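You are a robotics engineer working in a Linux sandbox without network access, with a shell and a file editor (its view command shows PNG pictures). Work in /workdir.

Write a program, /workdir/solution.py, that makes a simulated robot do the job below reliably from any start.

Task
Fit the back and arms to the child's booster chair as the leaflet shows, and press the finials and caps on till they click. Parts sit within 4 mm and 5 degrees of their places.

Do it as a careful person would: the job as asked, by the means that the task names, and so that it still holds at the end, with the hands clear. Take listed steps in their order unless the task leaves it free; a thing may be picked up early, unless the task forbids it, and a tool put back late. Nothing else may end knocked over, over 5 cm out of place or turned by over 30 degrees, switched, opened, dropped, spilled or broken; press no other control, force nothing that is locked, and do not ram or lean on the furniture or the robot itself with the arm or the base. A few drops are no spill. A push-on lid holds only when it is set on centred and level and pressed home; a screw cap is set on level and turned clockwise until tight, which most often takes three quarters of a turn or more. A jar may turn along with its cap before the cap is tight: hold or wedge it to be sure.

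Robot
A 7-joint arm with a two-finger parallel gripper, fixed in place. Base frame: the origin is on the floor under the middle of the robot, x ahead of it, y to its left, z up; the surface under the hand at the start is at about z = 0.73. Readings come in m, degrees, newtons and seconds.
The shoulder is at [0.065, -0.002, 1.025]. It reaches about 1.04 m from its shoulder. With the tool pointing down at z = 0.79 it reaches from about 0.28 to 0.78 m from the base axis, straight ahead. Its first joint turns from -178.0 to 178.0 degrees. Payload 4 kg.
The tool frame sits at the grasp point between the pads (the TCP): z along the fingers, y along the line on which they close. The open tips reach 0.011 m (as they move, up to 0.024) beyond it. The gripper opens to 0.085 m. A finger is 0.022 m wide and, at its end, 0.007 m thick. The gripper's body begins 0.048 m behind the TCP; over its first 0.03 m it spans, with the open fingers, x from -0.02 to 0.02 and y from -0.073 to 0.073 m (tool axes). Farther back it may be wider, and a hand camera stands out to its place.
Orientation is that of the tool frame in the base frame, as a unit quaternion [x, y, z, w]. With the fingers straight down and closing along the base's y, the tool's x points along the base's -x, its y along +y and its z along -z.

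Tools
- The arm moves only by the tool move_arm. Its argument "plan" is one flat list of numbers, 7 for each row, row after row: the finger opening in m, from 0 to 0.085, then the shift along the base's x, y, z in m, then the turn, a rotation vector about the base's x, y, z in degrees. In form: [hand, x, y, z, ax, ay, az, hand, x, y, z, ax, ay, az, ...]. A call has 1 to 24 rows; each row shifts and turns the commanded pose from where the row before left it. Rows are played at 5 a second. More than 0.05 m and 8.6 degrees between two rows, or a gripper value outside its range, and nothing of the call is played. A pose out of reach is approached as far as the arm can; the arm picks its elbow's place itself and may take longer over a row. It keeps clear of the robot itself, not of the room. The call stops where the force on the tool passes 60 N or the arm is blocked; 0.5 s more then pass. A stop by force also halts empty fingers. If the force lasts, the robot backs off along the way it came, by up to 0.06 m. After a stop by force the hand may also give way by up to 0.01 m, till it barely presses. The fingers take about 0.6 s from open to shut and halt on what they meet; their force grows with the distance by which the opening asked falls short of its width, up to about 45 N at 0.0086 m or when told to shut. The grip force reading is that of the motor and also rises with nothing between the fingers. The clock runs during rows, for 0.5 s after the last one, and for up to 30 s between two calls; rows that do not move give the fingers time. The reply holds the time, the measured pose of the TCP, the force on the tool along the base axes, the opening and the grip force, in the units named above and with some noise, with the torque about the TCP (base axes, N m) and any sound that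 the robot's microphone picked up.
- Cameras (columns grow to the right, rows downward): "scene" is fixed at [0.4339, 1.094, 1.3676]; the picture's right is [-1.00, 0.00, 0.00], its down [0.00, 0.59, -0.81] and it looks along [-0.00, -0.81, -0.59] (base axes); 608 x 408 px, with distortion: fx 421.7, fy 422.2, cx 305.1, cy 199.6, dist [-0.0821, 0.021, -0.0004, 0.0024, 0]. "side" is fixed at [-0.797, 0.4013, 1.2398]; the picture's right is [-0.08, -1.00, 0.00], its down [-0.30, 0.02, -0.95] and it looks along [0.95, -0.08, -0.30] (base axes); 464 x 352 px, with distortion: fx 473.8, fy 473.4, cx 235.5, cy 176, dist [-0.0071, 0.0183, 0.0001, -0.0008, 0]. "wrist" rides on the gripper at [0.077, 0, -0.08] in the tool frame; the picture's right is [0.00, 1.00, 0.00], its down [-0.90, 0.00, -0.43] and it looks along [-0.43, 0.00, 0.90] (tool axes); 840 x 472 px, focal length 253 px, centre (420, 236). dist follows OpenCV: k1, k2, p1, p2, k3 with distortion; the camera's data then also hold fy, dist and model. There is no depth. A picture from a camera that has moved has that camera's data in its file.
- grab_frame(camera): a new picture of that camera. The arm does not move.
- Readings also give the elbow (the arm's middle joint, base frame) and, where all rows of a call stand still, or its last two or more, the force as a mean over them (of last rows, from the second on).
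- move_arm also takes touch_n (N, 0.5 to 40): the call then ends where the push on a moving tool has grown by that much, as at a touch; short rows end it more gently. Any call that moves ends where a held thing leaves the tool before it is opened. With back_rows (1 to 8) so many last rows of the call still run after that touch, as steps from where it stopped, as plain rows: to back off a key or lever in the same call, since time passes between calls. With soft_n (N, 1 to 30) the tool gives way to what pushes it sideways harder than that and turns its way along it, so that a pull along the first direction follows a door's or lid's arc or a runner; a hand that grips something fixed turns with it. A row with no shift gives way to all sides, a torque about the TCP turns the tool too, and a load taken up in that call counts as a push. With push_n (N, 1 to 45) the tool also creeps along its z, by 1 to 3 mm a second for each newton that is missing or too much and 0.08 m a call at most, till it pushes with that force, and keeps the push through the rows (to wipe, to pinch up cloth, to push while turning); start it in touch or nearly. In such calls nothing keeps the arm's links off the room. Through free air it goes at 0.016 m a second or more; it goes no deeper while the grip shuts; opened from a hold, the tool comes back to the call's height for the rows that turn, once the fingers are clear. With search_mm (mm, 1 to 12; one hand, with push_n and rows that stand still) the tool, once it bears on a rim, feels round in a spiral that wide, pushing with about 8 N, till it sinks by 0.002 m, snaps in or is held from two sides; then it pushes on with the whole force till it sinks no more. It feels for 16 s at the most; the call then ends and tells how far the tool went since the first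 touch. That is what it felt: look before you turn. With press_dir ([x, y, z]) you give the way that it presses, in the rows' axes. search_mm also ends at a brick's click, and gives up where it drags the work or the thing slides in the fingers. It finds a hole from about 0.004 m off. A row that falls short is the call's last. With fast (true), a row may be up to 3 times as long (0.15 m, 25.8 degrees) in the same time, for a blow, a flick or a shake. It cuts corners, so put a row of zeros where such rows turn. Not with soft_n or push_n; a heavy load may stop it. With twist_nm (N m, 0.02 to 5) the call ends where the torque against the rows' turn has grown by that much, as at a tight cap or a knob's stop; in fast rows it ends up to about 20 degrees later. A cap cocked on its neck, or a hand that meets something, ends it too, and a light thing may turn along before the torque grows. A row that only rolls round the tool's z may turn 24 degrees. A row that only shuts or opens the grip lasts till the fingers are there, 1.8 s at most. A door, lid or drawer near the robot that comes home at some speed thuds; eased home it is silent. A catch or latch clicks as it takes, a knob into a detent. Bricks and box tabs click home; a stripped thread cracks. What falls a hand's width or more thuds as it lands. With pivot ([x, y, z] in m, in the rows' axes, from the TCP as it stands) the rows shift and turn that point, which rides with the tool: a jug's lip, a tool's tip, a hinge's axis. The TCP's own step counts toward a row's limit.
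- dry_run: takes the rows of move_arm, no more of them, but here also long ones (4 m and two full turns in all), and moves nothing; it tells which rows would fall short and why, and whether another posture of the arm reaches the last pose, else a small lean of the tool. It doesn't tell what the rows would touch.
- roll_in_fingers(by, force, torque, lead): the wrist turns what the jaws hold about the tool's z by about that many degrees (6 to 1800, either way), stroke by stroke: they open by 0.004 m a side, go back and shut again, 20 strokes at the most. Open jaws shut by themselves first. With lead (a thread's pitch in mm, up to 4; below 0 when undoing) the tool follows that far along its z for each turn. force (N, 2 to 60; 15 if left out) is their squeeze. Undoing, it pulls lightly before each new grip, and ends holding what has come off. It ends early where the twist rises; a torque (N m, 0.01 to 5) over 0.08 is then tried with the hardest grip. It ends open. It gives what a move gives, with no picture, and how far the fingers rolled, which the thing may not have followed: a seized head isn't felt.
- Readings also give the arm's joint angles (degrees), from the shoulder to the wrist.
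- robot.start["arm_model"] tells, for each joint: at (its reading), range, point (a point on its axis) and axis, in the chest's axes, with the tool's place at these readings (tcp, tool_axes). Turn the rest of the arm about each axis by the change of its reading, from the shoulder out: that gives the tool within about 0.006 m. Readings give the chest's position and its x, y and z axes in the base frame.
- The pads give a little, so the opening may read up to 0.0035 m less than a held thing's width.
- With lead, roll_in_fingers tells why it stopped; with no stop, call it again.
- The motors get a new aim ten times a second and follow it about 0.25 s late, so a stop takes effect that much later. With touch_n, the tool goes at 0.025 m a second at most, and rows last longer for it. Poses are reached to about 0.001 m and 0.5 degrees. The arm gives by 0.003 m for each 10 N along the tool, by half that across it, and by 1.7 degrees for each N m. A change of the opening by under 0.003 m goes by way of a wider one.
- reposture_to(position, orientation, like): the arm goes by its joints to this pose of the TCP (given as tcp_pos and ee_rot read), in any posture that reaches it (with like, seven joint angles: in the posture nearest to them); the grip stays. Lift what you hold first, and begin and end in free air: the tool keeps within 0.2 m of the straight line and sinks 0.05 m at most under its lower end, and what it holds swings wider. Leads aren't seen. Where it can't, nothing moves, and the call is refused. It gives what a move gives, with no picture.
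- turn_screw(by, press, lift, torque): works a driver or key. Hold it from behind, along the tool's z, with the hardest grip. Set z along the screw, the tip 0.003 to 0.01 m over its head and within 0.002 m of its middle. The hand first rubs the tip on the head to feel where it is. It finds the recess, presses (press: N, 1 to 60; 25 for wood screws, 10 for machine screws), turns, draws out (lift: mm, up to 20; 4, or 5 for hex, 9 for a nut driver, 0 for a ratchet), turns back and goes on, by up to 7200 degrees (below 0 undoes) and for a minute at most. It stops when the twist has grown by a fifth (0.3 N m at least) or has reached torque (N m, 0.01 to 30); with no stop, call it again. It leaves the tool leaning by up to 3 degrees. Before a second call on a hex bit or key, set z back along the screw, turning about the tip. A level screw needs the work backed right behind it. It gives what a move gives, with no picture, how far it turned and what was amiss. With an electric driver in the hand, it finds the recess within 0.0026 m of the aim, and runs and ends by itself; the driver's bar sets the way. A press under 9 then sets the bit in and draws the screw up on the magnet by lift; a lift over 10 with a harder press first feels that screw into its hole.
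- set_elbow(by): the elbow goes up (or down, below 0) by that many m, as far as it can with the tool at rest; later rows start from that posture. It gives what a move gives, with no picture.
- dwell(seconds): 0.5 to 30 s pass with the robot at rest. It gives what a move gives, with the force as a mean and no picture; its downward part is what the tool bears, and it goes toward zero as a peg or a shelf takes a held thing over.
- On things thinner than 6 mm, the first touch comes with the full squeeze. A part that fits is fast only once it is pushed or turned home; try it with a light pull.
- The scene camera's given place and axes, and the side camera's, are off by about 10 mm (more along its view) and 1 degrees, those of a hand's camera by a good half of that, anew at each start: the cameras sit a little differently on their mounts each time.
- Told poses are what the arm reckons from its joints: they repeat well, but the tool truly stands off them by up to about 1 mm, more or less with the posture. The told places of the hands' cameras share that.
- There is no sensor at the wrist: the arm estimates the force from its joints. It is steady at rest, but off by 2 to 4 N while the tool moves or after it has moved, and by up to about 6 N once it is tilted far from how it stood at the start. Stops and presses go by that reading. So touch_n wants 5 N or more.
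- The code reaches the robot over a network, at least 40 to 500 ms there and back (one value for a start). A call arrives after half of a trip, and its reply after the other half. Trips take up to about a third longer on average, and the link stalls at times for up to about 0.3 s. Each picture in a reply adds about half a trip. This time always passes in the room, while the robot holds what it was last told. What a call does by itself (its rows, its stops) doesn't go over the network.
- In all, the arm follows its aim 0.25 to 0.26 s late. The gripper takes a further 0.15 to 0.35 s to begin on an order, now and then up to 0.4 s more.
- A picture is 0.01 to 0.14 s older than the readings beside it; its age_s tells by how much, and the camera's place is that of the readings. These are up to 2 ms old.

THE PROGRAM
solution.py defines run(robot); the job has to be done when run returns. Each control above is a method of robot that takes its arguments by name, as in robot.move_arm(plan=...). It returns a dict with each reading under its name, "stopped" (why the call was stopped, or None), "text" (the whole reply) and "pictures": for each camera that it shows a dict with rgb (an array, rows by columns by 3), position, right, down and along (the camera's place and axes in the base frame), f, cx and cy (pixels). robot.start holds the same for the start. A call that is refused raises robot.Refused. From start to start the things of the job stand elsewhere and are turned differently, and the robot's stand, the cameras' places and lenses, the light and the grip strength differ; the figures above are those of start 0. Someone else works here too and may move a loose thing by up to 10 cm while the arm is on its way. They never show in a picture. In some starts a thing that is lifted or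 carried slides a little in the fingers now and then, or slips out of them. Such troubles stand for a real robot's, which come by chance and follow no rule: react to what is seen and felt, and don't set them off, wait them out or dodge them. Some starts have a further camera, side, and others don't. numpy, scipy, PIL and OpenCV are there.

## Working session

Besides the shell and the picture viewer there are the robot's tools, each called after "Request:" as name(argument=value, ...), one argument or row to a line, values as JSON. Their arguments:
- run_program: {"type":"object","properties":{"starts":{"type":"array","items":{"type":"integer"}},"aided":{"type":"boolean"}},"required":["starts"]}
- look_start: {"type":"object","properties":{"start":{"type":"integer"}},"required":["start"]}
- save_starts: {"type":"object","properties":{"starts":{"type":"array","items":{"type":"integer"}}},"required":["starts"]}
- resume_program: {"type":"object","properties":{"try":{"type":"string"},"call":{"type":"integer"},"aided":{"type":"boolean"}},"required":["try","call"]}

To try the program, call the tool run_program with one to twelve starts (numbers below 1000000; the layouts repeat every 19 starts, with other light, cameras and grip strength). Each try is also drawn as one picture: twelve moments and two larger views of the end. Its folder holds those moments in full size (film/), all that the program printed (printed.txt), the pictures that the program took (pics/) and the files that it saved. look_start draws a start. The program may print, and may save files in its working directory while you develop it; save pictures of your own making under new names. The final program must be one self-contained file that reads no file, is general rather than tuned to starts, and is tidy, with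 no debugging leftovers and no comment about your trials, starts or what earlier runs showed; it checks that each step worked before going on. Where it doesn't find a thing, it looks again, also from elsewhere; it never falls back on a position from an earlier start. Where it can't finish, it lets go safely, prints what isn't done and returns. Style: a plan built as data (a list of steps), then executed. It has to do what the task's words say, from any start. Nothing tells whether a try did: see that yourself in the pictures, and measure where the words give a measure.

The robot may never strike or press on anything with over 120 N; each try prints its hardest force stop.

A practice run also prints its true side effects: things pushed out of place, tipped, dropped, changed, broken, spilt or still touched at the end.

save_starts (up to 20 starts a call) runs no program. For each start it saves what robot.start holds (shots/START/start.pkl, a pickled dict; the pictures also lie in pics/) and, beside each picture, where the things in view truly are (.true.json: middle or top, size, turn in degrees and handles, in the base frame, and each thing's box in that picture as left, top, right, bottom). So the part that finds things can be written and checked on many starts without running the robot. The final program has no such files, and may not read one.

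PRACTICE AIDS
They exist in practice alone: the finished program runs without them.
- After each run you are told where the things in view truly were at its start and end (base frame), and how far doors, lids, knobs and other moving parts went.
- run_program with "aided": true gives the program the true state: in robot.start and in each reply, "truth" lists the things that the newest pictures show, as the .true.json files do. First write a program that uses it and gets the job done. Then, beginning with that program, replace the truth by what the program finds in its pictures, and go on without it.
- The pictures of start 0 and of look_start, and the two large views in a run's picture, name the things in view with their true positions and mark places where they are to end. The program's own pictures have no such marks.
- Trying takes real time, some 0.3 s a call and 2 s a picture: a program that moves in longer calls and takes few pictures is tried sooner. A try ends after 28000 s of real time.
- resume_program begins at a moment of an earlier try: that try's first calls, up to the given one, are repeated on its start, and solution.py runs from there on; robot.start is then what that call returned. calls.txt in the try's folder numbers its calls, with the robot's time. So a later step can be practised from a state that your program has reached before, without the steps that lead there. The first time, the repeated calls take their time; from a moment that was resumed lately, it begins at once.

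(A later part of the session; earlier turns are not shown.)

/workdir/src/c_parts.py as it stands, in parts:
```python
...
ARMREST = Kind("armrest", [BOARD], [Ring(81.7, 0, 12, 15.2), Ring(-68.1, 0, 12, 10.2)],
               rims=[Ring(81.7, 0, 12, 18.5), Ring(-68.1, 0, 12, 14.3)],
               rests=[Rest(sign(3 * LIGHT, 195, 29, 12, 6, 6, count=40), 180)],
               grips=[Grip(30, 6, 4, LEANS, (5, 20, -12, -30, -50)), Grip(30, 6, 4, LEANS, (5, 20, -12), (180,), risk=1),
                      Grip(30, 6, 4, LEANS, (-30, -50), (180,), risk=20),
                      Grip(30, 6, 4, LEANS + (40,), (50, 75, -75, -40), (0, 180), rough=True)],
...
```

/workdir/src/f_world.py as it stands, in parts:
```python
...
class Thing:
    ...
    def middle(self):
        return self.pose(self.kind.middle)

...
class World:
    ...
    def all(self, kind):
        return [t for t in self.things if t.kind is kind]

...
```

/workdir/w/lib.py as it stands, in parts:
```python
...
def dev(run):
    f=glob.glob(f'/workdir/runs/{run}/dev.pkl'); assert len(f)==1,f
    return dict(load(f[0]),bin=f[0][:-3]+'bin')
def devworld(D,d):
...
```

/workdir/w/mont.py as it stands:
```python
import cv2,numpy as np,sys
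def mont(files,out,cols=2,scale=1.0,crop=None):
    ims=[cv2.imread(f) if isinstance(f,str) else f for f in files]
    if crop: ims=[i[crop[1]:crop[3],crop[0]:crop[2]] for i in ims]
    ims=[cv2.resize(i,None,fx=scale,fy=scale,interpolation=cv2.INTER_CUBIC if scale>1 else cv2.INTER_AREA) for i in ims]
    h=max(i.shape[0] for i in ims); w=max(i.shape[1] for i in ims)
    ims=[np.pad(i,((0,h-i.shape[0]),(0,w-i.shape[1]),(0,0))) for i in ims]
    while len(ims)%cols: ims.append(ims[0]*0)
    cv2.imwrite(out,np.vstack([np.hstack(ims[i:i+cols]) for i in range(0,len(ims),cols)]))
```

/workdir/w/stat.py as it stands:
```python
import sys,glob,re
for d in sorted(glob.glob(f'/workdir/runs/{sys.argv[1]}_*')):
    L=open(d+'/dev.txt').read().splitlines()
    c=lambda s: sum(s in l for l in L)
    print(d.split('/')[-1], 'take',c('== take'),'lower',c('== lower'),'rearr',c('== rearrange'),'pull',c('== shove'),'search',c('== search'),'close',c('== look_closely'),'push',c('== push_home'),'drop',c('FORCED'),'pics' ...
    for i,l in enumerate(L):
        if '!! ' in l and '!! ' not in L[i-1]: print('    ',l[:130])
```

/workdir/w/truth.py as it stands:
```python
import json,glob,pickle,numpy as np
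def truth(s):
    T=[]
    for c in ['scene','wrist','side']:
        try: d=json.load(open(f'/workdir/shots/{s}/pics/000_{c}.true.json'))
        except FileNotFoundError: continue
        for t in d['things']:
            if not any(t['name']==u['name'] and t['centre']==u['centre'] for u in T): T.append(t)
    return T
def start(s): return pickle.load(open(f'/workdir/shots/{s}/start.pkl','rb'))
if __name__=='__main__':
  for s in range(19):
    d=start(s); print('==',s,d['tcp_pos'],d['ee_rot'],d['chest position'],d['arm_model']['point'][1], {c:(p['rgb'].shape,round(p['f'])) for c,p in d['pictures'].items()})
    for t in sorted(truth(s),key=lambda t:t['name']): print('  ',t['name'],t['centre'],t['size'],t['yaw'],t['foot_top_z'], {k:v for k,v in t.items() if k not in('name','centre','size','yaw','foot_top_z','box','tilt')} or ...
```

Request:
run_program(
  starts=[196,202,204,206,208,209,211,201,195],
  aided=true,
)

```text
start 196: the program ran to its end; ended at 762 s after 436 calls; force stops 0; side effects: booster arm0 on the floor; picture: runs/042_start196/film.png
truly, at the start (base frame, m): booster chair seat middle [0.472, 0.514, 0.759], turned -137.0 degrees; chair back post middle [0.635, 0.344, 0.844], turned -53.0 degrees; chair back post middle [0.606, 0.382, 0.844], turned -53.0 degrees; chair arm post middle [0.476, 0.223, 0.795], turned -53.0 degrees; chair arm post middle [0.447, 0.261, 0.795], turned -53.0 degrees; chair spindle middle [0.596, 0.314, 0.826], turned -53.0 degrees; chair spindle middle [0.566, 0.352, 0.826], turned -53.0 degrees; chair spindle middle [0.556, 0.284, 0.826], turned -53.0 degrees; chair spindle middle [0.527, 0.322, 0.826], turned -53.0 degrees; chair spindle middle [0.516, 0.253, 0.826], turned -53.0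 degrees; chair armrest middle [0.447, 0.769, 0.736], turned -42.0 degrees; chair armrest middle [0.325, 0.73, 0.736], turned -41.0 degrees; red crest rail middle [0.661, 0.239, 0.747], turned -135.0 degrees; red chair finial middle [0.337, 0.358, 0.741], turned -47.0 degrees; red chair finial middle [0.161, 0.53, 0.741], turned 78.0 degrees; dark armrest cap middle [0.213, 0.483, 0.738], turned 17.0 degrees
truly, at the end (base frame, m): booster chair seat middle [0.385, 0.441, 0.759], turned -136.0 degrees; chair back post middle [0.371, 0.3, 0.864], turned -36.0 degrees; chair back post middle [0.527, 0.45, 0.864], turned -35.0 degrees; chair arm post middle [0.267, 0.408, 0.815], turned -8.0 degrees; chair arm post middle [0.422, 0.558, 0.815], turned -29.0 degrees; chair spindle middle [0.397, 0.325, 0.846], turned -2.0 degrees; chair spindle middle [0.5, 0.425, 0.846], turned -61.0 degrees; chair spindle middle [0.475, 0.4, 0.846], turned -46.0 degrees; chair spindle middle [0.423, 0.35, 0.846], turned -16.0 degrees; chair spindle middle [0.449, 0.375, 0.846], turned -32.0 degrees; chair armrest middle [-0.055, 0.528, 0.006], turned -143.0 degrees; chair armrest middle [0.47, 0.509, 0.857], turned -136.0 degrees; red crest rail middle [0.449, 0.375, 0.942], turned -136.0 degrees; red chair finial middle [0.527, 0.45, 0.971], turned -63.0 degrees; red chair finial middle [0.371, 0.3, 0.971], turned 30.0 degrees; dark armrest cap middle [0.422, 0.558, 0.872], turned 47.0 degrees
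Trying to draw the seat within reach: the cap is not where it was.
finished 761.9

start 202: the program ran to its end; ended at 615 s after 354 calls; force stops 0; side effects: none; picture: runs/042_start202/film.png
truly, at the start (base frame, m): booster chair seat middle [0.431, 0.424, 0.759], turned -121.0 degrees; chair back post middle [0.662, 0.314, 0.844], turned -44.0 degrees; chair back post middle [0.627, 0.347, 0.844], turned -44.0 degrees; chair arm post middle [0.523, 0.17, 0.795], turned -44.0 degrees; chair arm post middle [0.488, 0.203, 0.795], turned -44.0 degrees; chair spindle middle [0.627, 0.278, 0.826], turned -44.0 degrees; chair spindle middle [0.593, 0.311, 0.826], turned -44.0 degrees; chair spindle middle [0.592, 0.242, 0.826], turned -44.0 degrees; chair spindle middle [0.558, 0.275, 0.826], turned -44.0 degrees; chair spindle middle [0.558, 0.206, 0.826], turned -44.0 degrees; chair armrest middle [0.656, 0.509, 0.736], turned -122.0 degrees; chair armrest middle [0.384, 0.662, 0.736], turned 151.0 degrees; red crest rail middle [0.689, 0.253, 0.747], turned -141.0 degrees; red chair finial middle [0.189, 0.517, 0.741], turned -54.0 degrees; red chair finial middle [0.203, 0.443, 0.741], turned -40.0 degrees; dark armrest cap middle [0.358, 0.237, 0.738], turned 51.0 degrees
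truly, at the end (base frame, m): booster chair seat middle [0.401, 0.372, 0.759], turned -120.0 degrees; chair back post middle [0.426, 0.233, 0.864], turned -44.0 degrees; chair back post middle [0.535, 0.419, 0.864], turned -31.0 degrees; chair arm post middle [0.296, 0.309, 0.815], turned 2.0 degrees; chair arm post middle [0.406, 0.495, 0.815], turned -16.0 degrees; chair spindle middle [0.444, 0.264, 0.846], turned -47.0 degrees; chair spindle middle [0.499, 0.357, 0.846], turned -30.0 degrees; chair spindle middle [0.517, 0.388, 0.846], turned -14.0 degrees; chair spindle middle [0.48, 0.326, 0.846], turned -31.0 degrees; chair spindle middle [0.462, 0.295, 0.846], turned -30.0 degrees; chair armrest middle [0.464, 0.46, 0.857], turned -120.0 degrees; chair armrest middle [0.355, 0.274, 0.857], turned -121.0 degrees; red crest rail middle [0.48, 0.326, 0.943], turned -120.0 degrees; red chair finial middle [0.535, 0.419, 0.971], turned -96.0 degrees; red chair finial middle [0.426, 0.233, 0.971], turned -79.0 degrees; dark armrest cap middle [0.406, 0.495, 0.872], turned 45.0 degrees
finished 614.3

start 204: the program ran to its end; ended at 716 s after 401 calls; force stops 0; side effects: none; picture: runs/042_start204/film.png
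truly, at the start (base frame, m): booster chair seat middle [0.401, 0.404, 0.759], turned -44.0 degrees; chair back post middle [0.69, 0.325, 0.844], turned -54.0 degrees; chair back post middle [0.662, 0.364, 0.844], turned -54.0 degrees; chair arm post middle [0.528, 0.208, 0.795], turned -54.0 degrees; chair arm post middle [0.5, 0.247, 0.795], turned -54.0 degrees; chair spindle middle [0.65, 0.296, 0.826], turned -54.0 degrees; chair spindle middle [0.622, 0.335, 0.826], turned -54.0 degrees; chair spindle middle [0.609, 0.267, 0.826], turned -54.0 degrees; chair spindle middle [0.581, 0.306, 0.826], turned -54.0 degrees; chair spindle middle [0.569, 0.237, 0.826], turned -54.0 degrees; chair armrest middle [0.259, 0.576, 0.736], turned 134.0 degrees; chair armrest middle [0.438, 0.659, 0.736], turned -133.0 degrees; red crest rail middle [0.637, 0.171, 0.747], turned -134.0 degrees; red chair finial middle [0.42, 0.158, 0.741], turned 175.0 degrees; red chair finial middle [0.131, 0.439, 0.741], turned 173.0 degrees; dark armrest cap middle [0.485, 0.075, 0.738], turned -179.0 degrees
truly, at the end (base frame, m): booster chair seat middle [0.401, 0.404, 0.759], turned -44.0 degrees; chair back post middle [0.543, 0.395, 0.864], turned -32.0 degrees; chair back post middle [0.388, 0.545, 0.864], turned -10.0 degrees; chair arm post middle [0.283, 0.437, 0.815], turned -14.0 degrees; chair arm post middle [0.438, 0.287, 0.815], turned -44.0 degrees; chair spindle middle [0.517, 0.42, 0.846], turned 31.0 degrees; chair spindle middle [0.414, 0.52, 0.846], turned -90.0 degrees; chair spindle middle [0.439, 0.495, 0.846], turned 31.0 degrees; chair spindle middle [0.491, 0.444, 0.846], turned -104.0 degrees; chair spindle middle [0.465, 0.47, 0.846], turned -29.0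 degrees; chair armrest middle [0.33, 0.486, 0.857], turned -44.0 degrees; chair armrest middle [0.485, 0.336, 0.857], turned -44.0 degrees; red crest rail middle [0.465, 0.47, 0.942], turned -44.0 degrees; red chair finial middle [0.543, 0.394, 0.971], turned 175.0 degrees; red chair finial middle [0.388, 0.545, 0.971], turned 166.0 degrees; dark armrest cap middle [0.283, 0.437, 0.872], turned -133.0 degrees
Trying to fit the armrest at 108 mm: the part slipped out of the fingers.
Trying to fit the armrest at 108 mm: the armrest is not where it was.
finished 715.4

start 206: the program ran to its end; ended at 721 s after 362 calls; force stops 0; side effects: none; picture: runs/042_start206/film.png
truly, at the start (base frame, m): booster chair seat middle [0.506, 0.364, 0.759], turned -47.0 degrees; chair back post middle [0.725, 0.26, 0.844], turned -43.0 degrees; chair back post middle [0.69, 0.292, 0.844], turned -43.0 degrees; chair arm post middle [0.589, 0.113, 0.795], turned -43.0 degrees; chair arm post middle [0.553, 0.146, 0.795], turned -43.0 degrees; chair spindle middle [0.691, 0.223, 0.826], turned -43.0 degrees; chair spindle middle [0.655, 0.256, 0.826], turned -43.0 degrees; chair spindle middle [0.657, 0.186, 0.826], turned -43.0 degrees; chair spindle middle [0.621, 0.219, 0.826], turned -43.0 degrees; chair spindle middle [0.623, 0.15, 0.826], turned -43.0 degrees; chair armrest middle [0.528, 0.698, 0.736], turned -46.0 degrees; chair armrest middle [0.641, 0.537, 0.736], turned -148.0 degrees; red crest rail middle [0.711, 0.119, 0.747], turned -138.0 degrees; red chair finial middle [0.301, 0.508, 0.741], turned -84.0 degrees; red chair finial middle [0.363, 0.289, 0.741], turned -1.0 degrees; dark armrest cap middle [0.468, 0.153, 0.738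], turned -90.0 degrees
truly, at the end (base frame, m): booster chair seat middle [0.491, 0.35, 0.759], turned -47.0 degrees; chair back post middle [0.632, 0.333, 0.864], turned -32.0 degrees; chair back post middle [0.485, 0.491, 0.864], turned -17.0 degrees; chair arm post middle [0.522, 0.231, 0.815], turned -32.0 degrees; chair arm post middle [0.375, 0.389, 0.815], turned -2.0 degrees; chair spindle middle [0.607, 0.36, 0.846], turned -92.0 degrees; chair spindle middle [0.509, 0.465, 0.846], turned -76.0 degrees; chair spindle middle [0.558, 0.412, 0.846], turned -17.0 degrees; chair spindle middle [0.533, 0.439, 0.846], turned -77.0 degrees; chair spindle middle [0.583, 0.386, 0.846], turned -77.0 degrees; chair armrest middle [0.424, 0.436, 0.857], turned -47.0 degrees; chair armrest middle [0.572, 0.278, 0.857], turned -47.0 degrees; red crest rail middle [0.558, 0.412, 0.943], turned 133.0 degrees; red chair finial middle [0.485, 0.491, 0.971], turned -86.0 degrees; red chair finial middle [0.632, 0.333, 0.971], turned 62.0 degrees; dark armrest cap middle [0.522, 0.231, 0.872], turned 28.0 degrees
finished 720.7

start 208: the program ran to its end; ended at 734 s after 382 calls; force stops 0; side effects: none; picture: runs/042_start208/film.png
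truly, at the start (base frame, m): booster chair seat middle [0.376, 0.498, 0.759], turned -44.0 degrees; chair back post middle [0.587, 0.385, 0.844], turned -49.0 degrees; chair back post middle [0.555, 0.421, 0.844], turned -49.0 degrees; chair arm post middle [0.437, 0.252, 0.795], turned -49.0 degrees; chair arm post middle [0.405, 0.288, 0.795], turned -49.0 degrees; chair spindle middle [0.55, 0.352, 0.826], turned -49.0 degrees; chair spindle middle [0.518, 0.388, 0.826], turned -49.0 degrees; chair spindle middle [0.512, 0.318, 0.826], turned -49.0 degrees; chair spindle middle [0.48, 0.354, 0.826], turned -49.0 degrees; chair spindle middle [0.475, 0.285, 0.826], turned -49.0 degrees; chair armrest middle [0.373, 0.739, 0.736], turned -144.0 degrees; chair armrest middle [0.195, 0.638, 0.736], turned 145.0 degrees; red crest rail middle [0.603, 0.278, 0.747], turned 43.0 degrees; red chair finial middle [0.19, 0.426, 0.741], turned -147.0 degrees; red chair finial middle [0.337, 0.279, 0.741], turned 161.0 degrees; dark armrest cap middle [0.394, 0.222, 0.738], turned 43.0 degrees
truly, at the end (base frame, m): booster chair seat middle [0.3, 0.53, 0.759], turned -44.0 degrees; chair back post middle [0.442, 0.522, 0.864], turned -31.0 degrees; chair back post middle [0.286, 0.671, 0.864], turned 0.0 degrees; chair arm post middle [0.338, 0.413, 0.815], turned -15.0 degrees; chair arm post middle [0.182, 0.564, 0.815], turned -14.0 degrees; chair spindle middle [0.39, 0.571, 0.846], turned 16.0 degrees; chair spindle middle [0.338, 0.621, 0.846], turned 45.0 degrees; chair spindle middle [0.416, 0.546, 0.846], turned 16.0 degrees; chair spindle middle [0.313, 0.646, 0.846], turned 31.0 degrees; chair spindle middle [0.364, 0.596, 0.846], turned -14.0 degrees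; chair armrest middle [0.385, 0.462, 0.857], turned -44.0 degrees; chair armrest middle [0.229, 0.613, 0.857], turned -44.0 degrees; red crest rail middle [0.364, 0.596, 0.943], turned 136.0 degrees; red chair finial middle [0.286, 0.671, 0.971], turned -87.0 degrees; red chair finial middle [0.442, 0.522, 0.971], turned 170.0 degrees; dark armrest cap middle [0.182, 0.564, 0.872], turned 85.0 degrees
Trying to draw the seat within reach: the seat is not where it was.
finished 733.8

start 209: the program ran to its end; ended at 649 s after 343 calls; force stops 0; side effects: none; picture: runs/042_start209/film.png
truly, at the start (base frame, m): booster chair seat middle [0.449, 0.43, 0.759], turned -40.0 degrees; chair back post middle [0.659, 0.289, 0.844], turned -44.0 degrees; chair back post middle [0.624, 0.322, 0.844], turned -44.0 degrees; chair arm post middle [0.52, 0.145, 0.795], turned -44.0 degrees; chair arm post middle [0.485, 0.178, 0.795], turned -44.0 degrees; chair spindle middle [0.624, 0.253, 0.826], turned -44.0 degrees; chair spindle middle [0.59, 0.286, 0.826], turned -44.0 degrees; chair spindle middle [0.589, 0.217, 0.826], turned -44.0 degrees; chair spindle middle [0.555, 0.25, 0.826], turned -44.0 degrees; chair spindle middle [0.555, 0.181, 0.826], turned -44.0 degrees; chair armrest middle [0.374, 0.622, 0.736], turned -45.0 degrees; chair armrest middle [0.254, 0.598, 0.736], turned -35.0 degrees; red crest rail middle [0.716, 0.211, 0.747], turned -137.0 degrees; red chair finial middle [0.393, 0.157, 0.741], turned 110.0 degrees; red chair finial middle [0.114, 0.45, 0.741], turned 40.0 degrees; dark armrest cap middle [0.254, 0.502, 0.738], turned 113.0 degrees
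truly, at the end (base frame, m): booster chair seat middle [0.432, 0.41, 0.759], turned -40.0 degrees; chair back post middle [0.574, 0.411, 0.864], turned -41.0 degrees; chair back post middle [0.409, 0.55, 0.864], turned -10.0 degrees; chair arm post middle [0.312, 0.435, 0.815], turned 6.0 degrees; chair arm post middle [0.477, 0.296, 0.815], turned -26.0 degrees; chair spindle middle [0.519, 0.457, 0.846], turned -85.0 degrees; chair spindle middle [0.437, 0.527, 0.846], turned -86.0 degrees; chair spindle middle [0.464, 0.504, 0.846], turned 50.0 degrees; chair spindle middle [0.492, 0.481, 0.846], turned -26.0 degrees; chair spindle middle [0.547, 0.434, 0.846], turned 50.0 degrees; chair armrest middle [0.521, 0.348, 0.857], turned -40.0 degrees; chair armrest middle [0.356, 0.487, 0.857], turned -40.0 degrees; red crest rail middle [0.492, 0.481, 0.943], turned 140.0 degrees; red chair finial middle [0.574, 0.411, 0.971], turned -129.0 degrees; red chair finial middle [0.409, 0.55, 0.971], turned -32.0 degrees; dark armrest cap middle [0.477, 0.296, 0.872], turned 73.0 degrees
finished 648.5

start 211: the program ran to its end; ended at 504 s after 307 calls; force stops 0; side effects: none; picture: runs/042_start211/film.png
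truly, at the start (base frame, m): booster chair seat middle [0.34, 0.482, 0.759], turned -45.0 degrees; chair back post middle [0.574, 0.41, 0.844], turned -44.0 degrees; chair back post middle [0.54, 0.443, 0.844], turned -44.0 degrees; chair arm post middle [0.435, 0.266, 0.795], turned -44.0 degrees; chair arm post middle [0.401, 0.3, 0.795], turned -44.0 degrees; chair spindle middle [0.539, 0.374, 0.826], turned -44.0 degrees; chair spindle middle [0.505, 0.407, 0.826], turned -44.0 degrees; chair spindle middle [0.505, 0.338, 0.826], turned -44.0 degrees; chair spindle middle [0.47, 0.371, 0.826], turned -44.0 degrees; chair spindle middle [0.47, 0.302, 0.826], turned -44.0 degrees; chair armrest middle [0.325, 0.713, 0.736], turned -52.0 degrees; chair armrest middle [0.255, 0.757, 0.736], turned -47.0 degrees; red crest rail middle [0.596, 0.294, 0.747], turned 59.0 degrees; red chair finial middle [0.192, 0.58, 0.741], turned 86.0 degrees; red chair finial middle [0.277, 0.279, 0.741], turned -107.0 degrees; dark armrest cap middle [0.434, 0.638, 0.738], turned -125.0 degrees
truly, at the end (base frame, m): booster chair seat middle [0.34, 0.482, 0.759], turned -45.0 degrees; chair back post middle [0.481, 0.47, 0.864], turned -31.0 degrees; chair back post middle [0.329, 0.623, 0.864], turned -15.0 degrees; chair arm post middle [0.376, 0.364, 0.815], turned -30.0 degrees; chair arm post middle [0.223, 0.517, 0.815], turned -15.0 degrees; chair spindle middle [0.405, 0.547, 0.846], turned -15.0 degrees; chair spindle middle [0.38, 0.572, 0.846], turned 16.0 degrees; chair spindle middle [0.431, 0.521, 0.846], turned 30.0 degrees; chair spindle middle [0.456, 0.496, 0.846], turned 15.0 degrees; chair spindle middle [0.354, 0.597, 0.846], turned 45.0 degrees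; chair armrest middle [0.271, 0.565, 0.857], turned -45.0 degrees; chair armrest middle [0.423, 0.412, 0.857], turned -45.0 degrees; red crest rail middle [0.405, 0.547, 0.943], turned -45.0 degrees; red chair finial middle [0.481, 0.47, 0.971], turned 146.0 degrees; red chair finial middle [0.329, 0.623, 0.971], turned -3.0 degrees; dark armrest cap middle [0.376, 0.364, 0.872], turned -168.0 degrees
finished 504.3

start 201: the program ran to its end; ended at 565 s after 315 calls; force stops 0; side effects: none; picture: runs/042_start201/film.png
truly, at the start (base frame, m): booster chair seat middle [0.308, 0.466, 0.759], turned -45.0 degrees; chair back post middle [0.589, 0.356, 0.844], turned -48.0 degrees; chair back post middle [0.557, 0.392, 0.844], turned -48.0 degrees; chair arm post middle [0.441, 0.222, 0.795], turned -48.0 degrees; chair arm post middle [0.409, 0.258, 0.795], turned -48.0 degrees; chair spindle middle [0.552, 0.323, 0.826], turned -48.0 degrees; chair spindle middle [0.52, 0.358, 0.826], turned -48.0 degrees; chair spindle middle [0.515, 0.289, 0.826], turned -48.0 degrees; chair spindle middle [0.483, 0.325, 0.826], turned -48.0 degrees; chair spindle middle [0.478, 0.256, 0.826], turned -48.0 degrees; chair armrest middle [0.302, 0.696, 0.736], turned -42.0 degrees; chair armrest middle [0.223, 0.732, 0.736], turned -42.0 degrees; red crest rail middle [0.544, 0.552, 0.747], turned -25.0 degrees; red chair finial middle [0.142, 0.583, 0.741], turned 173.0 degrees; red chair finial middle [0.362, 0.619, 0.741], turned 161.0 degrees; dark armrest cap middle [0.179, 0.365, 0.738], turned -118.0 degrees
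truly, at the end (base frame, m): booster chair seat middle [0.308, 0.466, 0.759], turned -45.0 degrees; chair back post middle [0.45, 0.455, 0.864], turned -30.0 degrees; chair back post middle [0.297, 0.608, 0.864], turned 0.0 degrees; chair arm post middle [0.343, 0.349, 0.815], turned -31.0 degrees; chair arm post middle [0.191, 0.501, 0.815], turned -15.0 degrees; chair spindle middle [0.373, 0.531, 0.846], turned -15.0 degrees; chair spindle middle [0.322, 0.582, 0.846], turned -105.0 degrees; chair spindle middle [0.348, 0.557, 0.846], turned 30.0 degrees; chair spindle middle [0.399, 0.506, 0.846], turned 24.0 degrees; chair spindle middle [0.424, 0.48, 0.846], turned 30.0 degrees; chair armrest middle [0.239, 0.55, 0.857], turned -45.0 degrees; chair armrest middle [0.391, 0.397, 0.857], turned -45.0 degrees; red crest rail middle [0.373, 0.531, 0.943], turned 135.0 degrees; red chair finial middle [0.297, 0.608, 0.971], turned 174.0 degrees; red chair finial middle [0.45, 0.455, 0.971], turned -143.0 degrees; dark armrest cap middle [0.191, 0.501, 0.872], turned -103.0 degrees
finished 564.1

start 195: the program ran to its end; ended at 653 s after 384 calls; force stops 0; side effects: none; picture: runs/042_start195/film.png
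truly, at the start (base frame, m): booster chair seat middle [0.459, 0.592, 0.759], turned -124.0 degrees; chair back post middle [0.633, 0.449, 0.844], turned -42.0 degrees; chair back post middle [0.598, 0.481, 0.844], turned -42.0 degrees; chair arm post middle [0.5, 0.299, 0.795], turned -42.0 degrees; chair arm post middle [0.464, 0.331, 0.795], turned -42.0 degrees; chair spindle middle [0.6, 0.411, 0.826], turned -42.0 degrees; chair spindle middle [0.564, 0.443, 0.826], turned -42.0 degrees; chair spindle middle [0.567, 0.374, 0.826], turned -42.0 degrees; chair spindle middle [0.531, 0.406, 0.826], turned -42.0 degrees; chair spindle middle [0.533, 0.337, 0.826], turned -42.0 degrees; chair armrest middle [0.148, 0.675, 0.736], turned 77.0 degrees; chair armrest middle [0.305, 0.774, 0.736], turned -62.0 degrees; red crest rail middle [0.685, 0.383, 0.747], turned -144.0 degrees; red chair finial middle [0.283, 0.444, 0.741], turned -151.0 degrees; red chair finial middle [0.404, 0.297, 0.741], turned 108.0 degrees; dark armrest cap middle [0.232, 0.488, 0.738], turned -164.0 degrees
truly, at the end (base frame, m): booster chair seat middle [0.372, 0.456, 0.759], turned -123.0 degrees; chair back post middle [0.39, 0.316, 0.864], turned -36.0 degrees; chair back post middle [0.508, 0.496, 0.864], turned -41.0 degrees; chair arm post middle [0.265, 0.398, 0.815], turned -20.0 degrees; chair arm post middle [0.383, 0.579, 0.815], turned -19.0 degrees; chair spindle middle [0.41, 0.345, 0.846], turned -168.0 degrees; chair spindle middle [0.489, 0.466, 0.846], turned -33.0 degrees; chair spindle middle [0.469, 0.436, 0.846], turned -34.0 degrees; chair spindle middle [0.43, 0.376, 0.846], turned -49.0 degrees; chair spindle middle [0.449, 0.406, 0.846], turned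 -34.0 degrees; chair armrest middle [0.44, 0.541, 0.857], turned -123.0 degrees; chair armrest middle [0.322, 0.36, 0.857], turned -123.0 degrees; red crest rail middle [0.45, 0.406, 0.943], turned -123.0 degrees; red chair finial middle [0.508, 0.496, 0.971], turned -172.0 degrees; red chair finial middle [0.39, 0.316, 0.971], turned 89.0 degrees; dark armrest cap middle [0.383, 0.579, 0.872], turned -170.0 degrees
finished 652.5
```

```bash
cd /workdir; python3 w/stat.py 042; grep -lE "leant|blocked" runs/042*/dev.txt
```

```text
042_start195 take 19 lower 16 rearr 3 pull 2 search 2 close 0 push 0 drop 0 pics 119 | [384 652.5]
042_start196 take 21 lower 16 rearr 5 pull 1 search 2 close 1 push 0 drop 0 pics 142 | [436 761.9]
     [ 27  69.4] !!  take the cap is not where it was
042_start201 take 17 lower 16 rearr 1 pull 0 search 0 close 0 push 0 drop 0 pics 101 | [315 564.1]
042_start202 take 17 lower 16 rearr 3 pull 2 search 2 close 0 push 1 drop 0 pics 113 | [354 614.3]
042_start204 take 19 lower 16 rearr 2 pull 1 search 3 close 2 push 0 drop 0 pics 132 | [401 715.4]
     [138 250.5] !!  take the part slipped out of the fingers
     [167 312.5] !!  take the armrest is not where it was
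042_start206 take 18 lower 16 rearr 3 pull 2 search 2 close 0 push 0 drop 0 pics 114 | [362 720.7]
042_start208 take 18 lower 16 rearr 3 pull 3 search 3 close 0 push 0 drop 0 pics 118 | [382 733.8]
     [ 18  56.7] !!  shove the seat is not where it was
042_start209 take 17 lower 16 rearr 2 pull 1 search 1 close 0 push 0 drop 0 pics 108 | [343 648.5]
042_start211 take 16 lower 16 rearr 0 pull 0 search 0 close 0 push 0 drop 0 pics 101 | [307 504.3]
```

View /workdir/runs/042_start196/film.png

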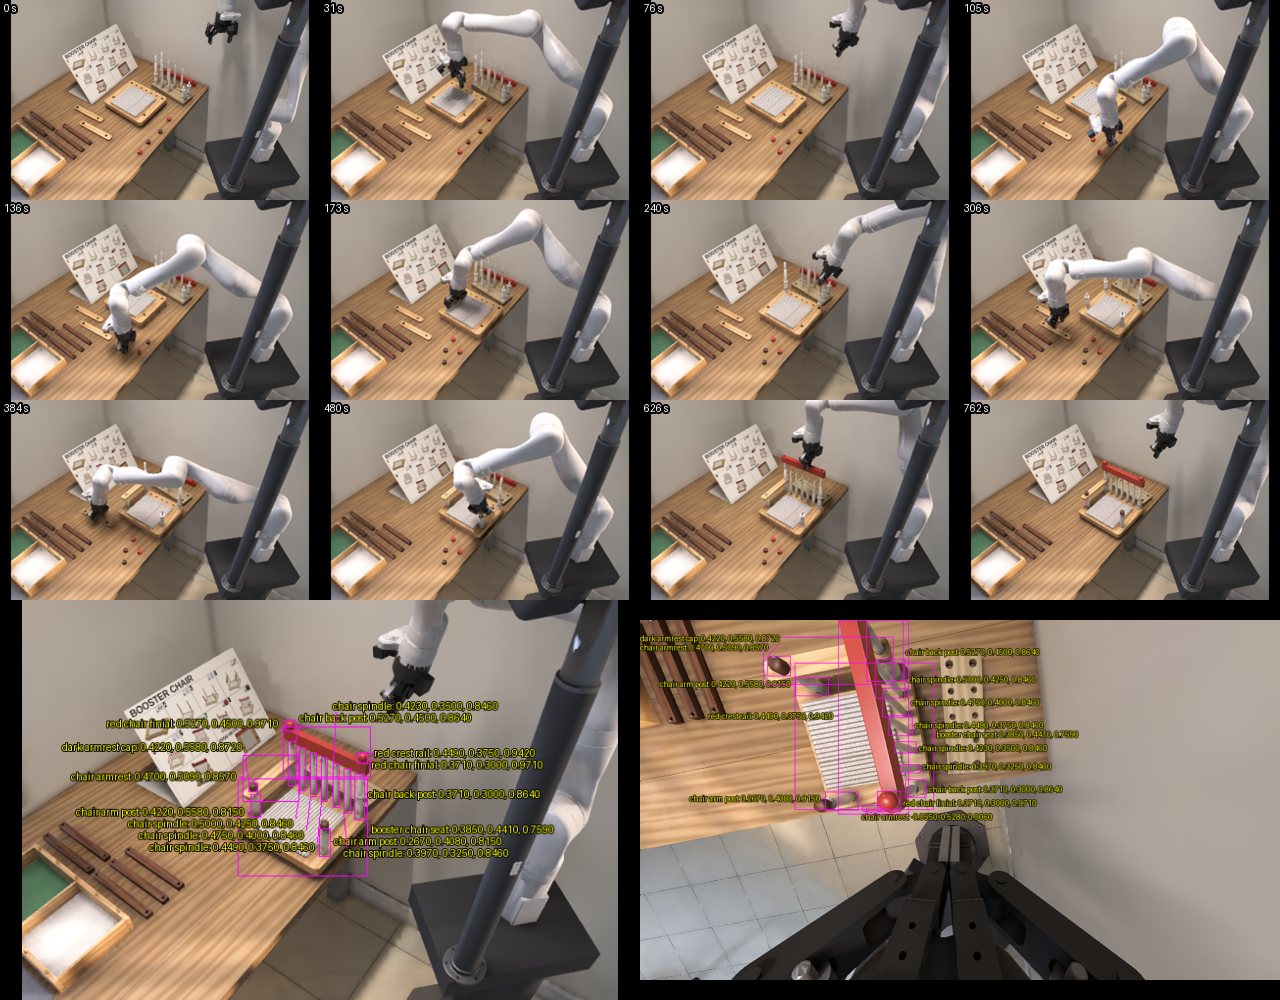

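```bash
cd /workdir; grep -E "==|!!|heard" runs/042_start196/dev.txt | cut -c1-150 | awk '/armrest/||/heard/||/!!/||/finish/||/fit \(/' | head -60
```

```text
[ 27  69.4] !!  take the cap is not where it was
[ 27  69.4] !!  rearrange the cap is not where it was
[ 27  69.4] !!  draw_seat_near the cap is not where it was
[ 94 191.7] == fit (state 23) back post 
[110 221.2] == fit (state 30) back post 
[126 249.8] == fit (state 37) arm post 
[142 273.9] == fit (state 44) arm post 
[158 299.9] == fit (state 51) armrest 
[158 299.9] == rearrange (state 52) armrest 
[158 299.9] == take (state 53) cost 5.8 armrest 0 None
[164 315.0] == set_down (state 54) cost 5.8 armrest 0 None
[168 324.4] == take (state 56) cost 4.2 armrest 1 None
[175 338.6] == set_down (state 57) cost 4.2 armrest 1 seat
[195 372.8] == verify (state 61) armrest
[196 372.8] == fit (state 62) armrest 
[196 372.8] == take (state 63) cost 3.8 armrest 0 None
[202 385.3] == set_down (state 64) cost 3.8 armrest 0 seat
[256 481.5]   move 1  [0.4523 0.8777] [  62 -108   25    0] F [0.7, 1.5, -0.7] T [-0.24, -0.15, -0.26] gap 48.0 elb 38 heard: thud, thud
[257 482.5]   move 2  [0.4518 0.9088] [  62 -108   25    0] F [0.7, 1.7, -1.7] T [-0.31, -0.06, -0.26] gap 48.0 elb 36 heard: thud
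[257 482.5] == verify (state 68) armrest
[258 482.5] == fit (state 69) spindle 
[274 508.1] == fit (state 76) spindle 
[291 533.8] == fit (state 83) spindle 
[307 558.3] == fit (state 90) spindle 
[324 583.6] == fit (state 97) spindle 
[340 609.2] == fit (state 104) crest rail 
[368 651.5] == fit (state 111) finial 
[379 672.2]   move 10 {'touch_n': 9.0} [0.6464 0.9868] [ 44 -15  10   0] F [0.6, -0.3, 5.3] T [-0.18, 0.24, -0.01] gap 22.8 elb 4 heard: snap
[383 676.7] == fit (state 118) finial 
[394 697.4]   move 10 {'touch_n': 9.0} [0.4311 0.987 ] [ 44 -15   0   0] F [1.5, 0.5, 6.6] T [-0.06, 0.27, 0.04] gap 22.8 elb 0 heard: snap
[398 701.9] == fit (state 125) cap 
[409 724.9]   move 10 {'touch_n': 9.0} [0.6662 0.8883] [57  2  0  0] F [0.4, 0.6, -0.2] T [-0.14, 0.07, -0.21] gap 20.7 elb -20 heard: snap stopped in
[413 729.3] == fit (state 132) cap 
[424 748.9]   move 10 {'touch_n': 9.0} [0.4575 0.8891] [63 -4 -1  0] F [1.7, 1.3, 0.3] T [-0.13, 0.04, -0.07] gap 20.4 elb -28 heard: snap stopped in 
[428 753.1] == finish (state 139)
```

```bash
cd /workdir; awk -F'[][ ]+' '$2>=196 && $2<=258' runs/042_start196/dev.txt | grep -v "fit seat\|fit chair" | cut -c1-200; cat w/pv.py | head -30
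```

```text
[196 372.8] PIC 57 wrist
[196 372.8] == fit (state 62) armrest 
[196 372.8] == take (state 63) cost 3.8 armrest 0 None
[197 377.7]   move 15  [0.8064 0.8218] [ 64 -16  20   0] F [2.2, 1.0, -1.2] T [0.02, -0.04, -0.07] gap 45.3 elb 14
[198 377.7] PIC 58 wrist
[199 379.0]   move 1  [0.8052 0.8173] [ 64 -16  20   0] F [1.4, 1.7, -0.4] T [-0.05, 0.02, -0.12] gap 45.3 elb 13
[200 382.3]   move 13 {'touch_n': 9.0} [0.8051 0.757 ] [ 64 -16  20   0] F [-0.1, 2.3, -0.2] T [-0.11, 0.01, -0.02] gap 45.3 elb 15
[201 384.1]   move 1  [0.8054 0.7577] [ 64 -16  20   0] F [-0.4, 2.3, -0.8] T [-0.15, -0.09, -0.13] gap 30.0 elb 14
[202 385.3]   move 3  [0.8043 0.7959] [ 64 -16  20   0] F [1.1, 0.3, -1.5] T [-0.09, -0.06, -0.07] gap 30.0 elb 13
[202 385.3] == set_down (state 64) cost 3.8 armrest 0 seat
[203 390.6]   move 14  [0.4532 1.0169] [  62 -108   20    0] F [-1.3, 1.5, -1.6] T [-0.18, -0.19, -0.13] gap 30.0 elb 29
[203 390.6] == lower (state 65) seat 
[204 390.6] PIC 59 wrist
[204 390.6]     held armrest sup 0.36 ends 0.08 n 139 pads [-0.1  0.  -0.1] origin [-2.   0.3  2.4] [-0.  -3.3  0.3] lean 3.4 z 0.9862
[204 390.6]        true-held [-53.7  -0.5 -23.5] tilt 1
[205 393.3]   move 8 {'touch_n': 9.0} [0.4549 1.0046] [  62 -108   23    0] F [1.0, 0.9, -1.5] T [-0.09, -0.06, -0.2] gap 30.0 elb 32
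[206 393.3] PIC 60 wrist
[206 393.3]     held armrest sup 0.39 ends 0.19 n 92 pads [-0.6  0.1  0.3] origin [  8.8  -1.1 -17.5] [ 0.3 21.5 -1.3] lean 21.7 z 0.9969
[206 393.3]        true-held [-60.5   0.3  -5. ] tilt 4
[207 397.8]   move 16 {'touch_n': 15.0} [0.4518 1.0618] [  61 -108    2    0] F [2.0, 0.6, -0.2] T [-0.07, 0.31, -0.17] gap 30.0 elb 19
[208 397.8] PIC 61 wrist
[208 397.8]     held armrest sup 0.46 ends 0.04 n 95 pads [-0.7 -0.4 -0.2] origin [ 0.4  0.2 -4.2] [-0.   4.5  0.7] lean 4.6 z 1.0374
[208 397.8]        true-held [-60.7   0.2  -0.6] tilt 18
[209 403.1]   move 21 {'touch_n': 9.0} [0.4515 1.0037] [  61 -108   -3    0] F [0.7, 1.8, -1.0] T [-0.26, -0.01, -0.02] gap 30.0 elb 19
[210 403.1] PIC 62 wrist
[210 403.1]     held armrest sup 0.48 ends 0.15 n 131 pads [1.5 1.5 0.6] origin [-8.3  1.4 21. ] [ -0.1 -24.8  -0.2] lean 24.4 z 0.9550
[210 403.1]        true-held [-55.5  -0.6 -22.3] tilt 22
[211 407.2]   move 14 {'touch_n': 15.0} [0.4555 1.0236] [  62 -108   22    0] F [1.6, 1.9, -1.2] T [-0.17, 0.05, -0.37] gap 30.0 elb 30
[212 407.2] PIC 63 wrist
[212 407.2]     held armrest sup 0.37 ends 0.11 n 138 pads [-0.2 -0.1 -0. ] origin [-1.3  0.4  1.4] [-0.1 -1.9  0.5] lean 2.1 z 0.9942
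[212 407.2]        true-held [-53.7  -1.2 -23.6] tilt 2
[213 410.2]   move 9 {'touch_n': 9.0} [0.4543 1.0048] [  62 -107   24    0] F [1.1, 1.0, -1.0] T [-0.09, -0.05, -0.4] gap 30.0 elb 32
[214 410.2] PIC 64 wrist
[214 410.2]     held armrest sup 0.34 ends 0.16 n 139 pads [ 0.3 -0.4  0. ] origin [-0.4 -1.1  0.8] [ 0.2 -1.1 -0.9] lean 1.3 z 0.9764
[214 410.2]        true-held [-53.6  -0.4 -24.3] tilt 4
[215 414.7]   move 16 {'touch_n': 9.0} [0.4546 0.9636] [  62 -109   25    0] F [0.6, 1.7, -1.8] T [-0.12, -0.04, -0.2] gap 30.0 elb 36
[216 414.7] PIC 65 wrist
[216 414.7]     held armrest sup 0.40 ends 0.08 n 121 pads [-0.6 -0.5 -0. ] origin [ 3.3  0.1 -5.3] [-0.1  6.9  0.7] lean 7.1 z 0.9428
[216 414.7]        true-held [-56.1   0.5 -19. ] tilt 5
[217 418.4]   move 12 {'touch_n': 15.0} [0.4534 1.0042] [  62 -108   18    0] F [1.7, 1.2, -1.5] T [-0.18, 0.08, -0.41] gap 30.0 elb 28
[218 418.4] PIC 66 wrist
[218 418.4]     held armrest sup 0.31 ends 0.07 n 120 pads [ 0.1 -0.5 -0. ] origin [ 0.2 -1.  -0.2] [ 0.1  0.2 -0.5] lean 0.5 z 0.9768
[218 418.4]        true-held [-56.1   1.4 -18.9] tilt 2
[219 422.7]   move 16 {'touch_n': 9.0} [0.4536 0.9642] [  62 -109   18    0] F [0.7, 1.9, -0.5] T [-0.13, -0.01, -0.26] gap 30.0 elb 30
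[220 422.7] PIC 67 wrist
[220 422.7]     held armrest sup 0.36 ends 0.02 n 110 pads [-0.5  0.3  0. ] origin [ 2.   0.9 -4.1] [-0.1  5.2  0.7] lean 5.6 z 0.9413
[220 422.7]        true-held [-57.7  -0.1 -14.7] tilt 2
[221 426.1]   move 11 {'touch_n': 15.0} [0.453  1.0061] [  62 -108   13    0] F [0.8, 1.2, -1.4] T [-0.19, -0.05, -0.22] gap 30.0 elb 23
[222 426.1] PIC 68 wrist
[222 426.1]     held armrest sup 0.43 ends 0.03 n 126 pads [0.8 1.  0.1] origin [-2.6  0.4  5.6] [ 0.1 -7.  -0.7] lean 7.2 z 0.9715
[222 426.1]        true-held [-55.6  -0.9 -20.2] tilt 7
[223 431.1]   move 19 {'touch_n': 9.0} [0.4568 0.9628] [  62 -109   20    0] F [0.5, 1.1, -1.5] T [-0.22, -0.19, -0.23] gap 30.0 elb 31
[224 431.1] PIC 69 wrist
[224 431.1]     held armrest sup 0.36 ends 0.06 n 127 pads [0.4 0.  0. ] origin [-5.5  0.4  7. ] [-0.1 -9.7  0.4] lean 9.7 z 0.9266
[224 431.1]        true-held [-51.1  -0.7 -27.4] tilt 1
[225 435.1]   move 13 {'touch_n': 15.0} [0.4549 1.0046] [  62 -109   29    0] F [1.7, 1.8, -2.9] T [-0.33, 0.03, -0.41] gap 30.0 elb 35
[226 435.1] PIC 70 wrist
[226 435.1]     held armrest sup 0.38 ends 0.06 n 139 pads [-0.4 -0.3 -0.1] origin [ 2.6 -0.2 -3.4] [0.  4.8 0.1] lean 4.8 z 0.9824
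[226 435.1]        true-held [-53.6   0.1 -24.3] tilt 10
[227 439.8]   move 18 {'touch_n': 9.0} [0.454  0.9634] [  62 -108   25    0] F [0.4, 0.8, -0.2] T [-0.07, 0.07, -0.22] gap 30.0 elb 33
[228 439.8] PIC 71 wrist
[228 439.8]     held armrest sup 0.40 ends 0.19 n 132 pads [ 0.2 -0.1 -0.1] origin [-3.8 -0.3  4.2] [ 0.  -6.2 -0.3] lean 5.7 z 0.9313
[228 439.8]        true-held [-50.1  -0.2 -28.8] tilt 5
[229 443.2]   move 10 {'touch_n': 9.0} [0.4536 0.9454] [  62 -109   31    0] F [1.2, 1.9, -0.9] T [-0.17, -0.02, -0.19] gap 30.0 elb 39
[230 443.2] PIC 72 wrist
[230 443.2]     held armrest sup 0.43 ends 0.06 n 132 pads [-0.2  0.1  0.2] origin [ 3.9  0.4 -4.2] [-0.1  6.4  0.4] lean 6.3 z 0.9246
[230 443.2]        true-held [-53.2  -0.9 -24.1] tilt 11
[231 445.7]   move 6 {'touch_n': 15.0} [0.4554 0.9644] [  62 -109   25    0] F [0.3, 1.1, -1.3] T [-0.17, -0.05, -0.31] gap 30.0 elb 34
[232 445.7] PIC 73 wrist
[232 445.7]     held armrest sup 0.42 ends 0.11 n 131 pads [ 0.2  0.  -0. ] origin [-3.  -0.4  3.5] [ 0.1 -5.1 -0.5] lean 4.7 z 0.9331
[232 445.7]        true-held [-50.3  -0.1 -27.8] tilt 5
[233 448.8]   move 10 {'touch_n': 9.0} [0.4551 0.9448] [  62 -108   30    0] F [1.0, 0.8, -0.8] T [-0.09, 0.07, -0.26] gap 30.0 elb 38
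[234 448.8] PIC 74 wrist
[234 448.8]     held armrest sup 0.40 ends 0.12 n 130 pads [0. 0. 0.] origin [-0.2  0.   0.2] [ 0.  -0.3  0. ] lean 0.3 z 0.9179
[234 448.8]        true-held [-51.3  -0.1 -28.2] tilt 10
[235 451.9]   move 9 {'touch_n': 9.0} [0.454  0.9257] [  62 -109   29    0] F [0.4, 0.7, 0.0] T [-0.14, 0.0, -0.13] gap 30.0 elb 40
[236 451.9] PIC 75 wrist
[236 451.9]     held armrest sup 0.40 ends 0.02 n 125 pads [ 0.   0.1 -0. ] origin [-0.2 -0.2  0.2] [ 0.1 -0.3 -0.4] lean 0.6 z 0.8985
[236 451.9]        true-held [-50.8   0.7 -28.3] tilt 10
[237 455.0]   move 9 {'touch_n': 9.0} [0.4541 0.906 ] [  62 -109   30   -1] F [1.7, 1.3, -1.0] T [-0.28, -0.01, -0.24] gap 30.0 elb 42
[238 455.0] PIC 76 wrist
[238 455.0]     held armrest sup 0.40 ends 0.03 n 122 pads [ 0.1  0.  -0. ] origin [ 0.3  0.3 -0.2] [-0.1  0.3  0.3] lean 0.6 z 0.8801
[238 455.0]        true-held [-51.1  -0.1 -27.7] tilt 11
[239 457.7]   move 7 {'touch_n': 9.0} [0.4556 0.8974] [  62 -108   30   -1] F [2.4, 0.2, 6.9] T [-0.14, 0.09, -0.27] gap 30.0 elb 42
[240 457.7] PIC 77 wrist
[240 457.7]     held armrest sup 0.39 ends 0.04 n 129 pads [ 0.1 -1.3 -0.1] origin [ 1.3  0.1 -1.4] [-0.4  1.9  1.6] lean 2.4 z 0.8731
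[240 457.7]        true-held [-50.9   0.2 -30.8] tilt 5
[241 459.7]   move 4 {'touch_n': 15.0} [0.4525 0.9023] [  62 -107   28    0] F [1.8, 1.9, -1.1] T [-0.29, 0.12, -0.24] gap 30.0 elb 38
[242 459.7] PIC 78 wrist
[242 459.7]     held armrest sup 0.34 ends 0.03 n 129 pads [-0.2 -0.1  0.1] origin [ 0.2 -0.3 -0.3] [ 0.1  0.5 -0.2] lean 0.5 z 0.8760
[242 459.7]        true-held [-51.1  -0.  -30.6] tilt 8
[243 462.8]   move 8 {'touch_n': 9.0} [0.4556 0.8976] [  63 -108   27    0] F [1.0, 0.3, 0.6] T [0.01, -0.06, -0.08] gap 30.0 elb 39 stopped in row 8: TOUCH; the commanded pose now lies on the row's l
[244 462.8] PIC 79 wrist
[244 462.8]     held armrest sup 0.37 ends 0.18 n 127 pads [0.4 1.  0.1] origin [-7.6  0.9  7.2] [  0.1 -11.4  -0.1] lean 11.3 z 0.8610
[244 462.8]        true-held [-43.6  -0.7 -38.8] tilt 8
[245 465.5]   move 7 {'touch_n': 15.0} [0.455  0.9069] [  62 -108   39    0] F [0.5, 0.8, -2.2] T [-0.19, -0.04, -0.31] gap 30.0 elb 49
[246 465.5] PIC 80 wrist
[246 465.5]     held armrest sup 0.45 ends 0.04 n 125 pads [-0.1 -0.2 -0.1] origin [ 3.4 -0.3 -2.9] [ 0.1  4.7 -0.2] lean 5.0 z 0.8864
[246 465.5]        true-held [-46.6  -0.3 -34.8] tilt 3
[247 468.4]   move 9 {'touch_n': 9.0} [0.4566 0.8963] [  62 -108   34    0] F [0.7, 1.6, 6.0] T [-0.33, 0.02, -0.22] gap 30.0 elb 46
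[248 468.4] PIC 81 wrist
[248 468.4]     held armrest sup 0.38 ends 0.01 n 128 pads [-0.4 -1.   0.1] origin [ 5.1 -0.4 -5.4] [-0.2  8.2  0.6] lean 8.2 z 0.8779
[248 468.4]        true-held [-51.3  -0.9 -30.3] tilt 4
[249 471.3]   move 8 {'touch_n': 15.0} [0.4532 0.9166] [  62 -107   26    0] F [2.6, 2.0, -3.0] T [-0.31, 0.13, -0.31] gap 30.0 elb 37
[250 471.3] PIC 82 wrist
[250 471.3]     held armrest sup 0.37 ends 0.06 n 129 pads [-0.1 -0.1 -0.1] origin [ 0.9 -0.2 -1.2] [ 0.   1.6 -0.1] lean 1.9 z 0.8914
[250 471.3]        true-held [-51.8   0.2 -29.6] tilt 13
[251 474.4]   move 10 {'touch_n': 9.0} [0.4521 0.8959] [  62 -108   24    0] F [1.2, 2.4, 2.2] T [-0.17, 0.02, -0.31] gap 30.0 elb 36
[252 474.4] PIC 83 wrist
[252 474.4]     held armrest sup 0.39 ends 0.14 n 129 pads [-0.3  0.2  0. ] origin [-0.9  0.3  0.8] [-0.1 -1.1  0.2] lean 1.3 z 0.8677
[252 474.4]        true-held [-50.3  -0.7 -29.8] tilt 15
[253 477.8]   move 10 {'touch_n': 9.0} [0.4515 0.8784] [  62 -107   25    0] F [2.0, -1.0, 1.1] T [0.04, -0.09, -0.28] gap 30.0 elb 38 stopped in row 10: TOUCH; the commanded pose now lies on the row'
[254 477.8] PIC 84 wrist
[254 477.8]     held armrest sup 0.40 ends 0.09 n 122 pads [ 0.2 -0.4  0. ] origin [-0.3 -0.7  0.6] [ 0.1 -0.8 -0.3] lean 0.7 z 0.8507
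[254 477.8]        true-held [-45.8   0.4 -36.7] tilt 38
[254 477.8] == press (state 66) seat  0
[255 480.2]   move 4 {'touch_n': 10.0} [0.4522 0.8788] [  62 -107   25    0] F [3.0, -1.5, 1.5] T [-0.03, -0.03, -0.29] gap 30.0 elb 39 stopped in row 4: TOUCH; the commanded pose now lies on the row'
[255 480.2] == let_go (state 67)  seat
[256 481.5]   move 1  [0.4523 0.8777] [  62 -108   25    0] F [0.7, 1.5, -0.7] T [-0.24, -0.15, -0.26] gap 48.0 elb 38 heard: thud, thud
[257 482.5]   move 2  [0.4518 0.9088] [  62 -108   25    0] F [0.7, 1.7, -1.7] T [-0.31, -0.06, -0.26] gap 48.0 elb 36 heard: thud
[257 482.5] == verify (state 68) armrest
[258 482.5] PIC 85 wrist
[258 482.5] == fit (state 69) spindle 
[258 482.5] == take (state 70) cost 0.2 spindle 0 None
from lib import *
run,i=sys.argv[1],[int(a) for a in sys.argv[2].split(',')]
D=dev(run); ims=[]
for j in i:
    v,W=devview(D,j)
    names=sys.argv[3].split(',') if len(sys.argv)>3 else None
    items=[(t.kind,t.pose) for t in W.things if names is None or t.kind.name in names]
    ims.append(draw(v,items,size=(1200,700) if len(i)==1 else (700,450),box=None if names else (0,0,840,472)))
H=max(m.shape[0] for m in ims); Wd=max(m.shape[1] for m in ims)
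ims=[cv2.copyMakeBorder(m,0,H-m.shape[0],0,Wd-m.shape[1],0) for m in ims]
if len(ims)>1:
    if len(ims)%2: ims.append(0*ims[0])
    im=np.vstack([np.hstack(ims[k:k+2]) for k in range(0,len(ims),2)])
else: im=ims[0]
cv2.imwrite('a.png',im)
```

```bash
cd /workdir/w; python3 pv.py 042_start196 58,59,84,85 && cp a.png b.png; python3 - <<'E'
from lib import *
D=dev('042_start196')
for i in (0,1,2,3,4,5,8,10,20,25,30,50,51,52,57,58,59):
    P=D['pics'][i]; W=devworld(D,P['state'])
    print(i,P['state']['call'],[np.round(t.middle[:2],3) for t in W.all(ARMREST)],[(np.round(u['centre'],3),u['tilt']) for u in P['truth'] if 'armrest' in u['name'] and 'cap' not in u['name']])
E
```

```text
0 5 [] [(array([0.447, 0.769, 0.736]), 0), (array([0.325, 0.73 , 0.736]), 0)]
1 7 [] [(array([0.447, 0.769, 0.736]), 0), (array([0.325, 0.73 , 0.736]), 0)]
2 9 [] [(array([0.447, 0.769, 0.736]), 0), (array([0.325, 0.73 , 0.736]), 0)]
3 11 [] [(array([0.447, 0.769, 0.736]), 0), (array([0.325, 0.73 , 0.736]), 0)]
4 13 [] [(array([0.447, 0.769, 0.736]), 0), (array([0.325, 0.73 , 0.736]), 0)]
5 15 [] [(array([0.447, 0.769, 0.736]), 0), (array([0.325, 0.73 , 0.736]), 0)]
8 31 [array([0.446, 0.768]), array([0.324, 0.73 ])] [(array([0.447, 0.769, 0.736]), 0), (array([0.325, 0.73 , 0.736]), 0)]
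10 35 [array([0.446, 0.768]), array([0.324, 0.73 ])] [(array([0.447, 0.769, 0.736]), 0), (array([0.325, 0.73 , 0.736]), 0)]
20 67 [array([0.447, 0.768]), array([0.324, 0.73 ])] [(array([0.447, 0.769, 0.736]), 0), (array([0.325, 0.73 , 0.736]), 0)]
25 92 [array([0.447, 0.768]), array([0.324, 0.73 ])] [(array([0.447, 0.769, 0.736]), 0), (array([0.325, 0.73 , 0.736]), 0)]
30 106 [array([0.447, 0.768]), array([0.324, 0.73 ])] [(array([0.447, 0.769, 0.736]), 0), (array([0.325, 0.73 , 0.736]), 0)]
50 180 [array([0.447, 0.768]), array([0.469, 0.509])] [(array([0.447, 0.769, 0.736]), 0), (array([0.469, 0.51 , 0.984]), 0)]
51 182 [array([0.447, 0.768]), array([0.47 , 0.508])] [(array([0.447, 0.769, 0.736]), 0), (array([0.469, 0.509, 0.942]), 0)]
52 184 [array([0.447, 0.768]), array([0.469, 0.51 ])] [(array([0.447, 0.769, 0.736]), 0), (array([0.469, 0.51 , 0.925]), 0)]
57 196 [array([0.447, 0.768]), array([0.469, 0.509])] [(array([0.447, 0.769, 0.736]), 0), (array([0.469, 0.51 , 0.857]), 0)]
58 198 [array([0.447, 0.768]), array([0.469, 0.509])] [(array([0.447, 0.769, 0.736]), 0), (array([0.469, 0.51 , 0.857]), 0)]
59 204 [array([0.314, 0.359]), array([0.469, 0.509])] [(array([0.273, 0.401, 0.996]), 1), (array([0.469, 0.51 , 0.857]), 0)]
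```

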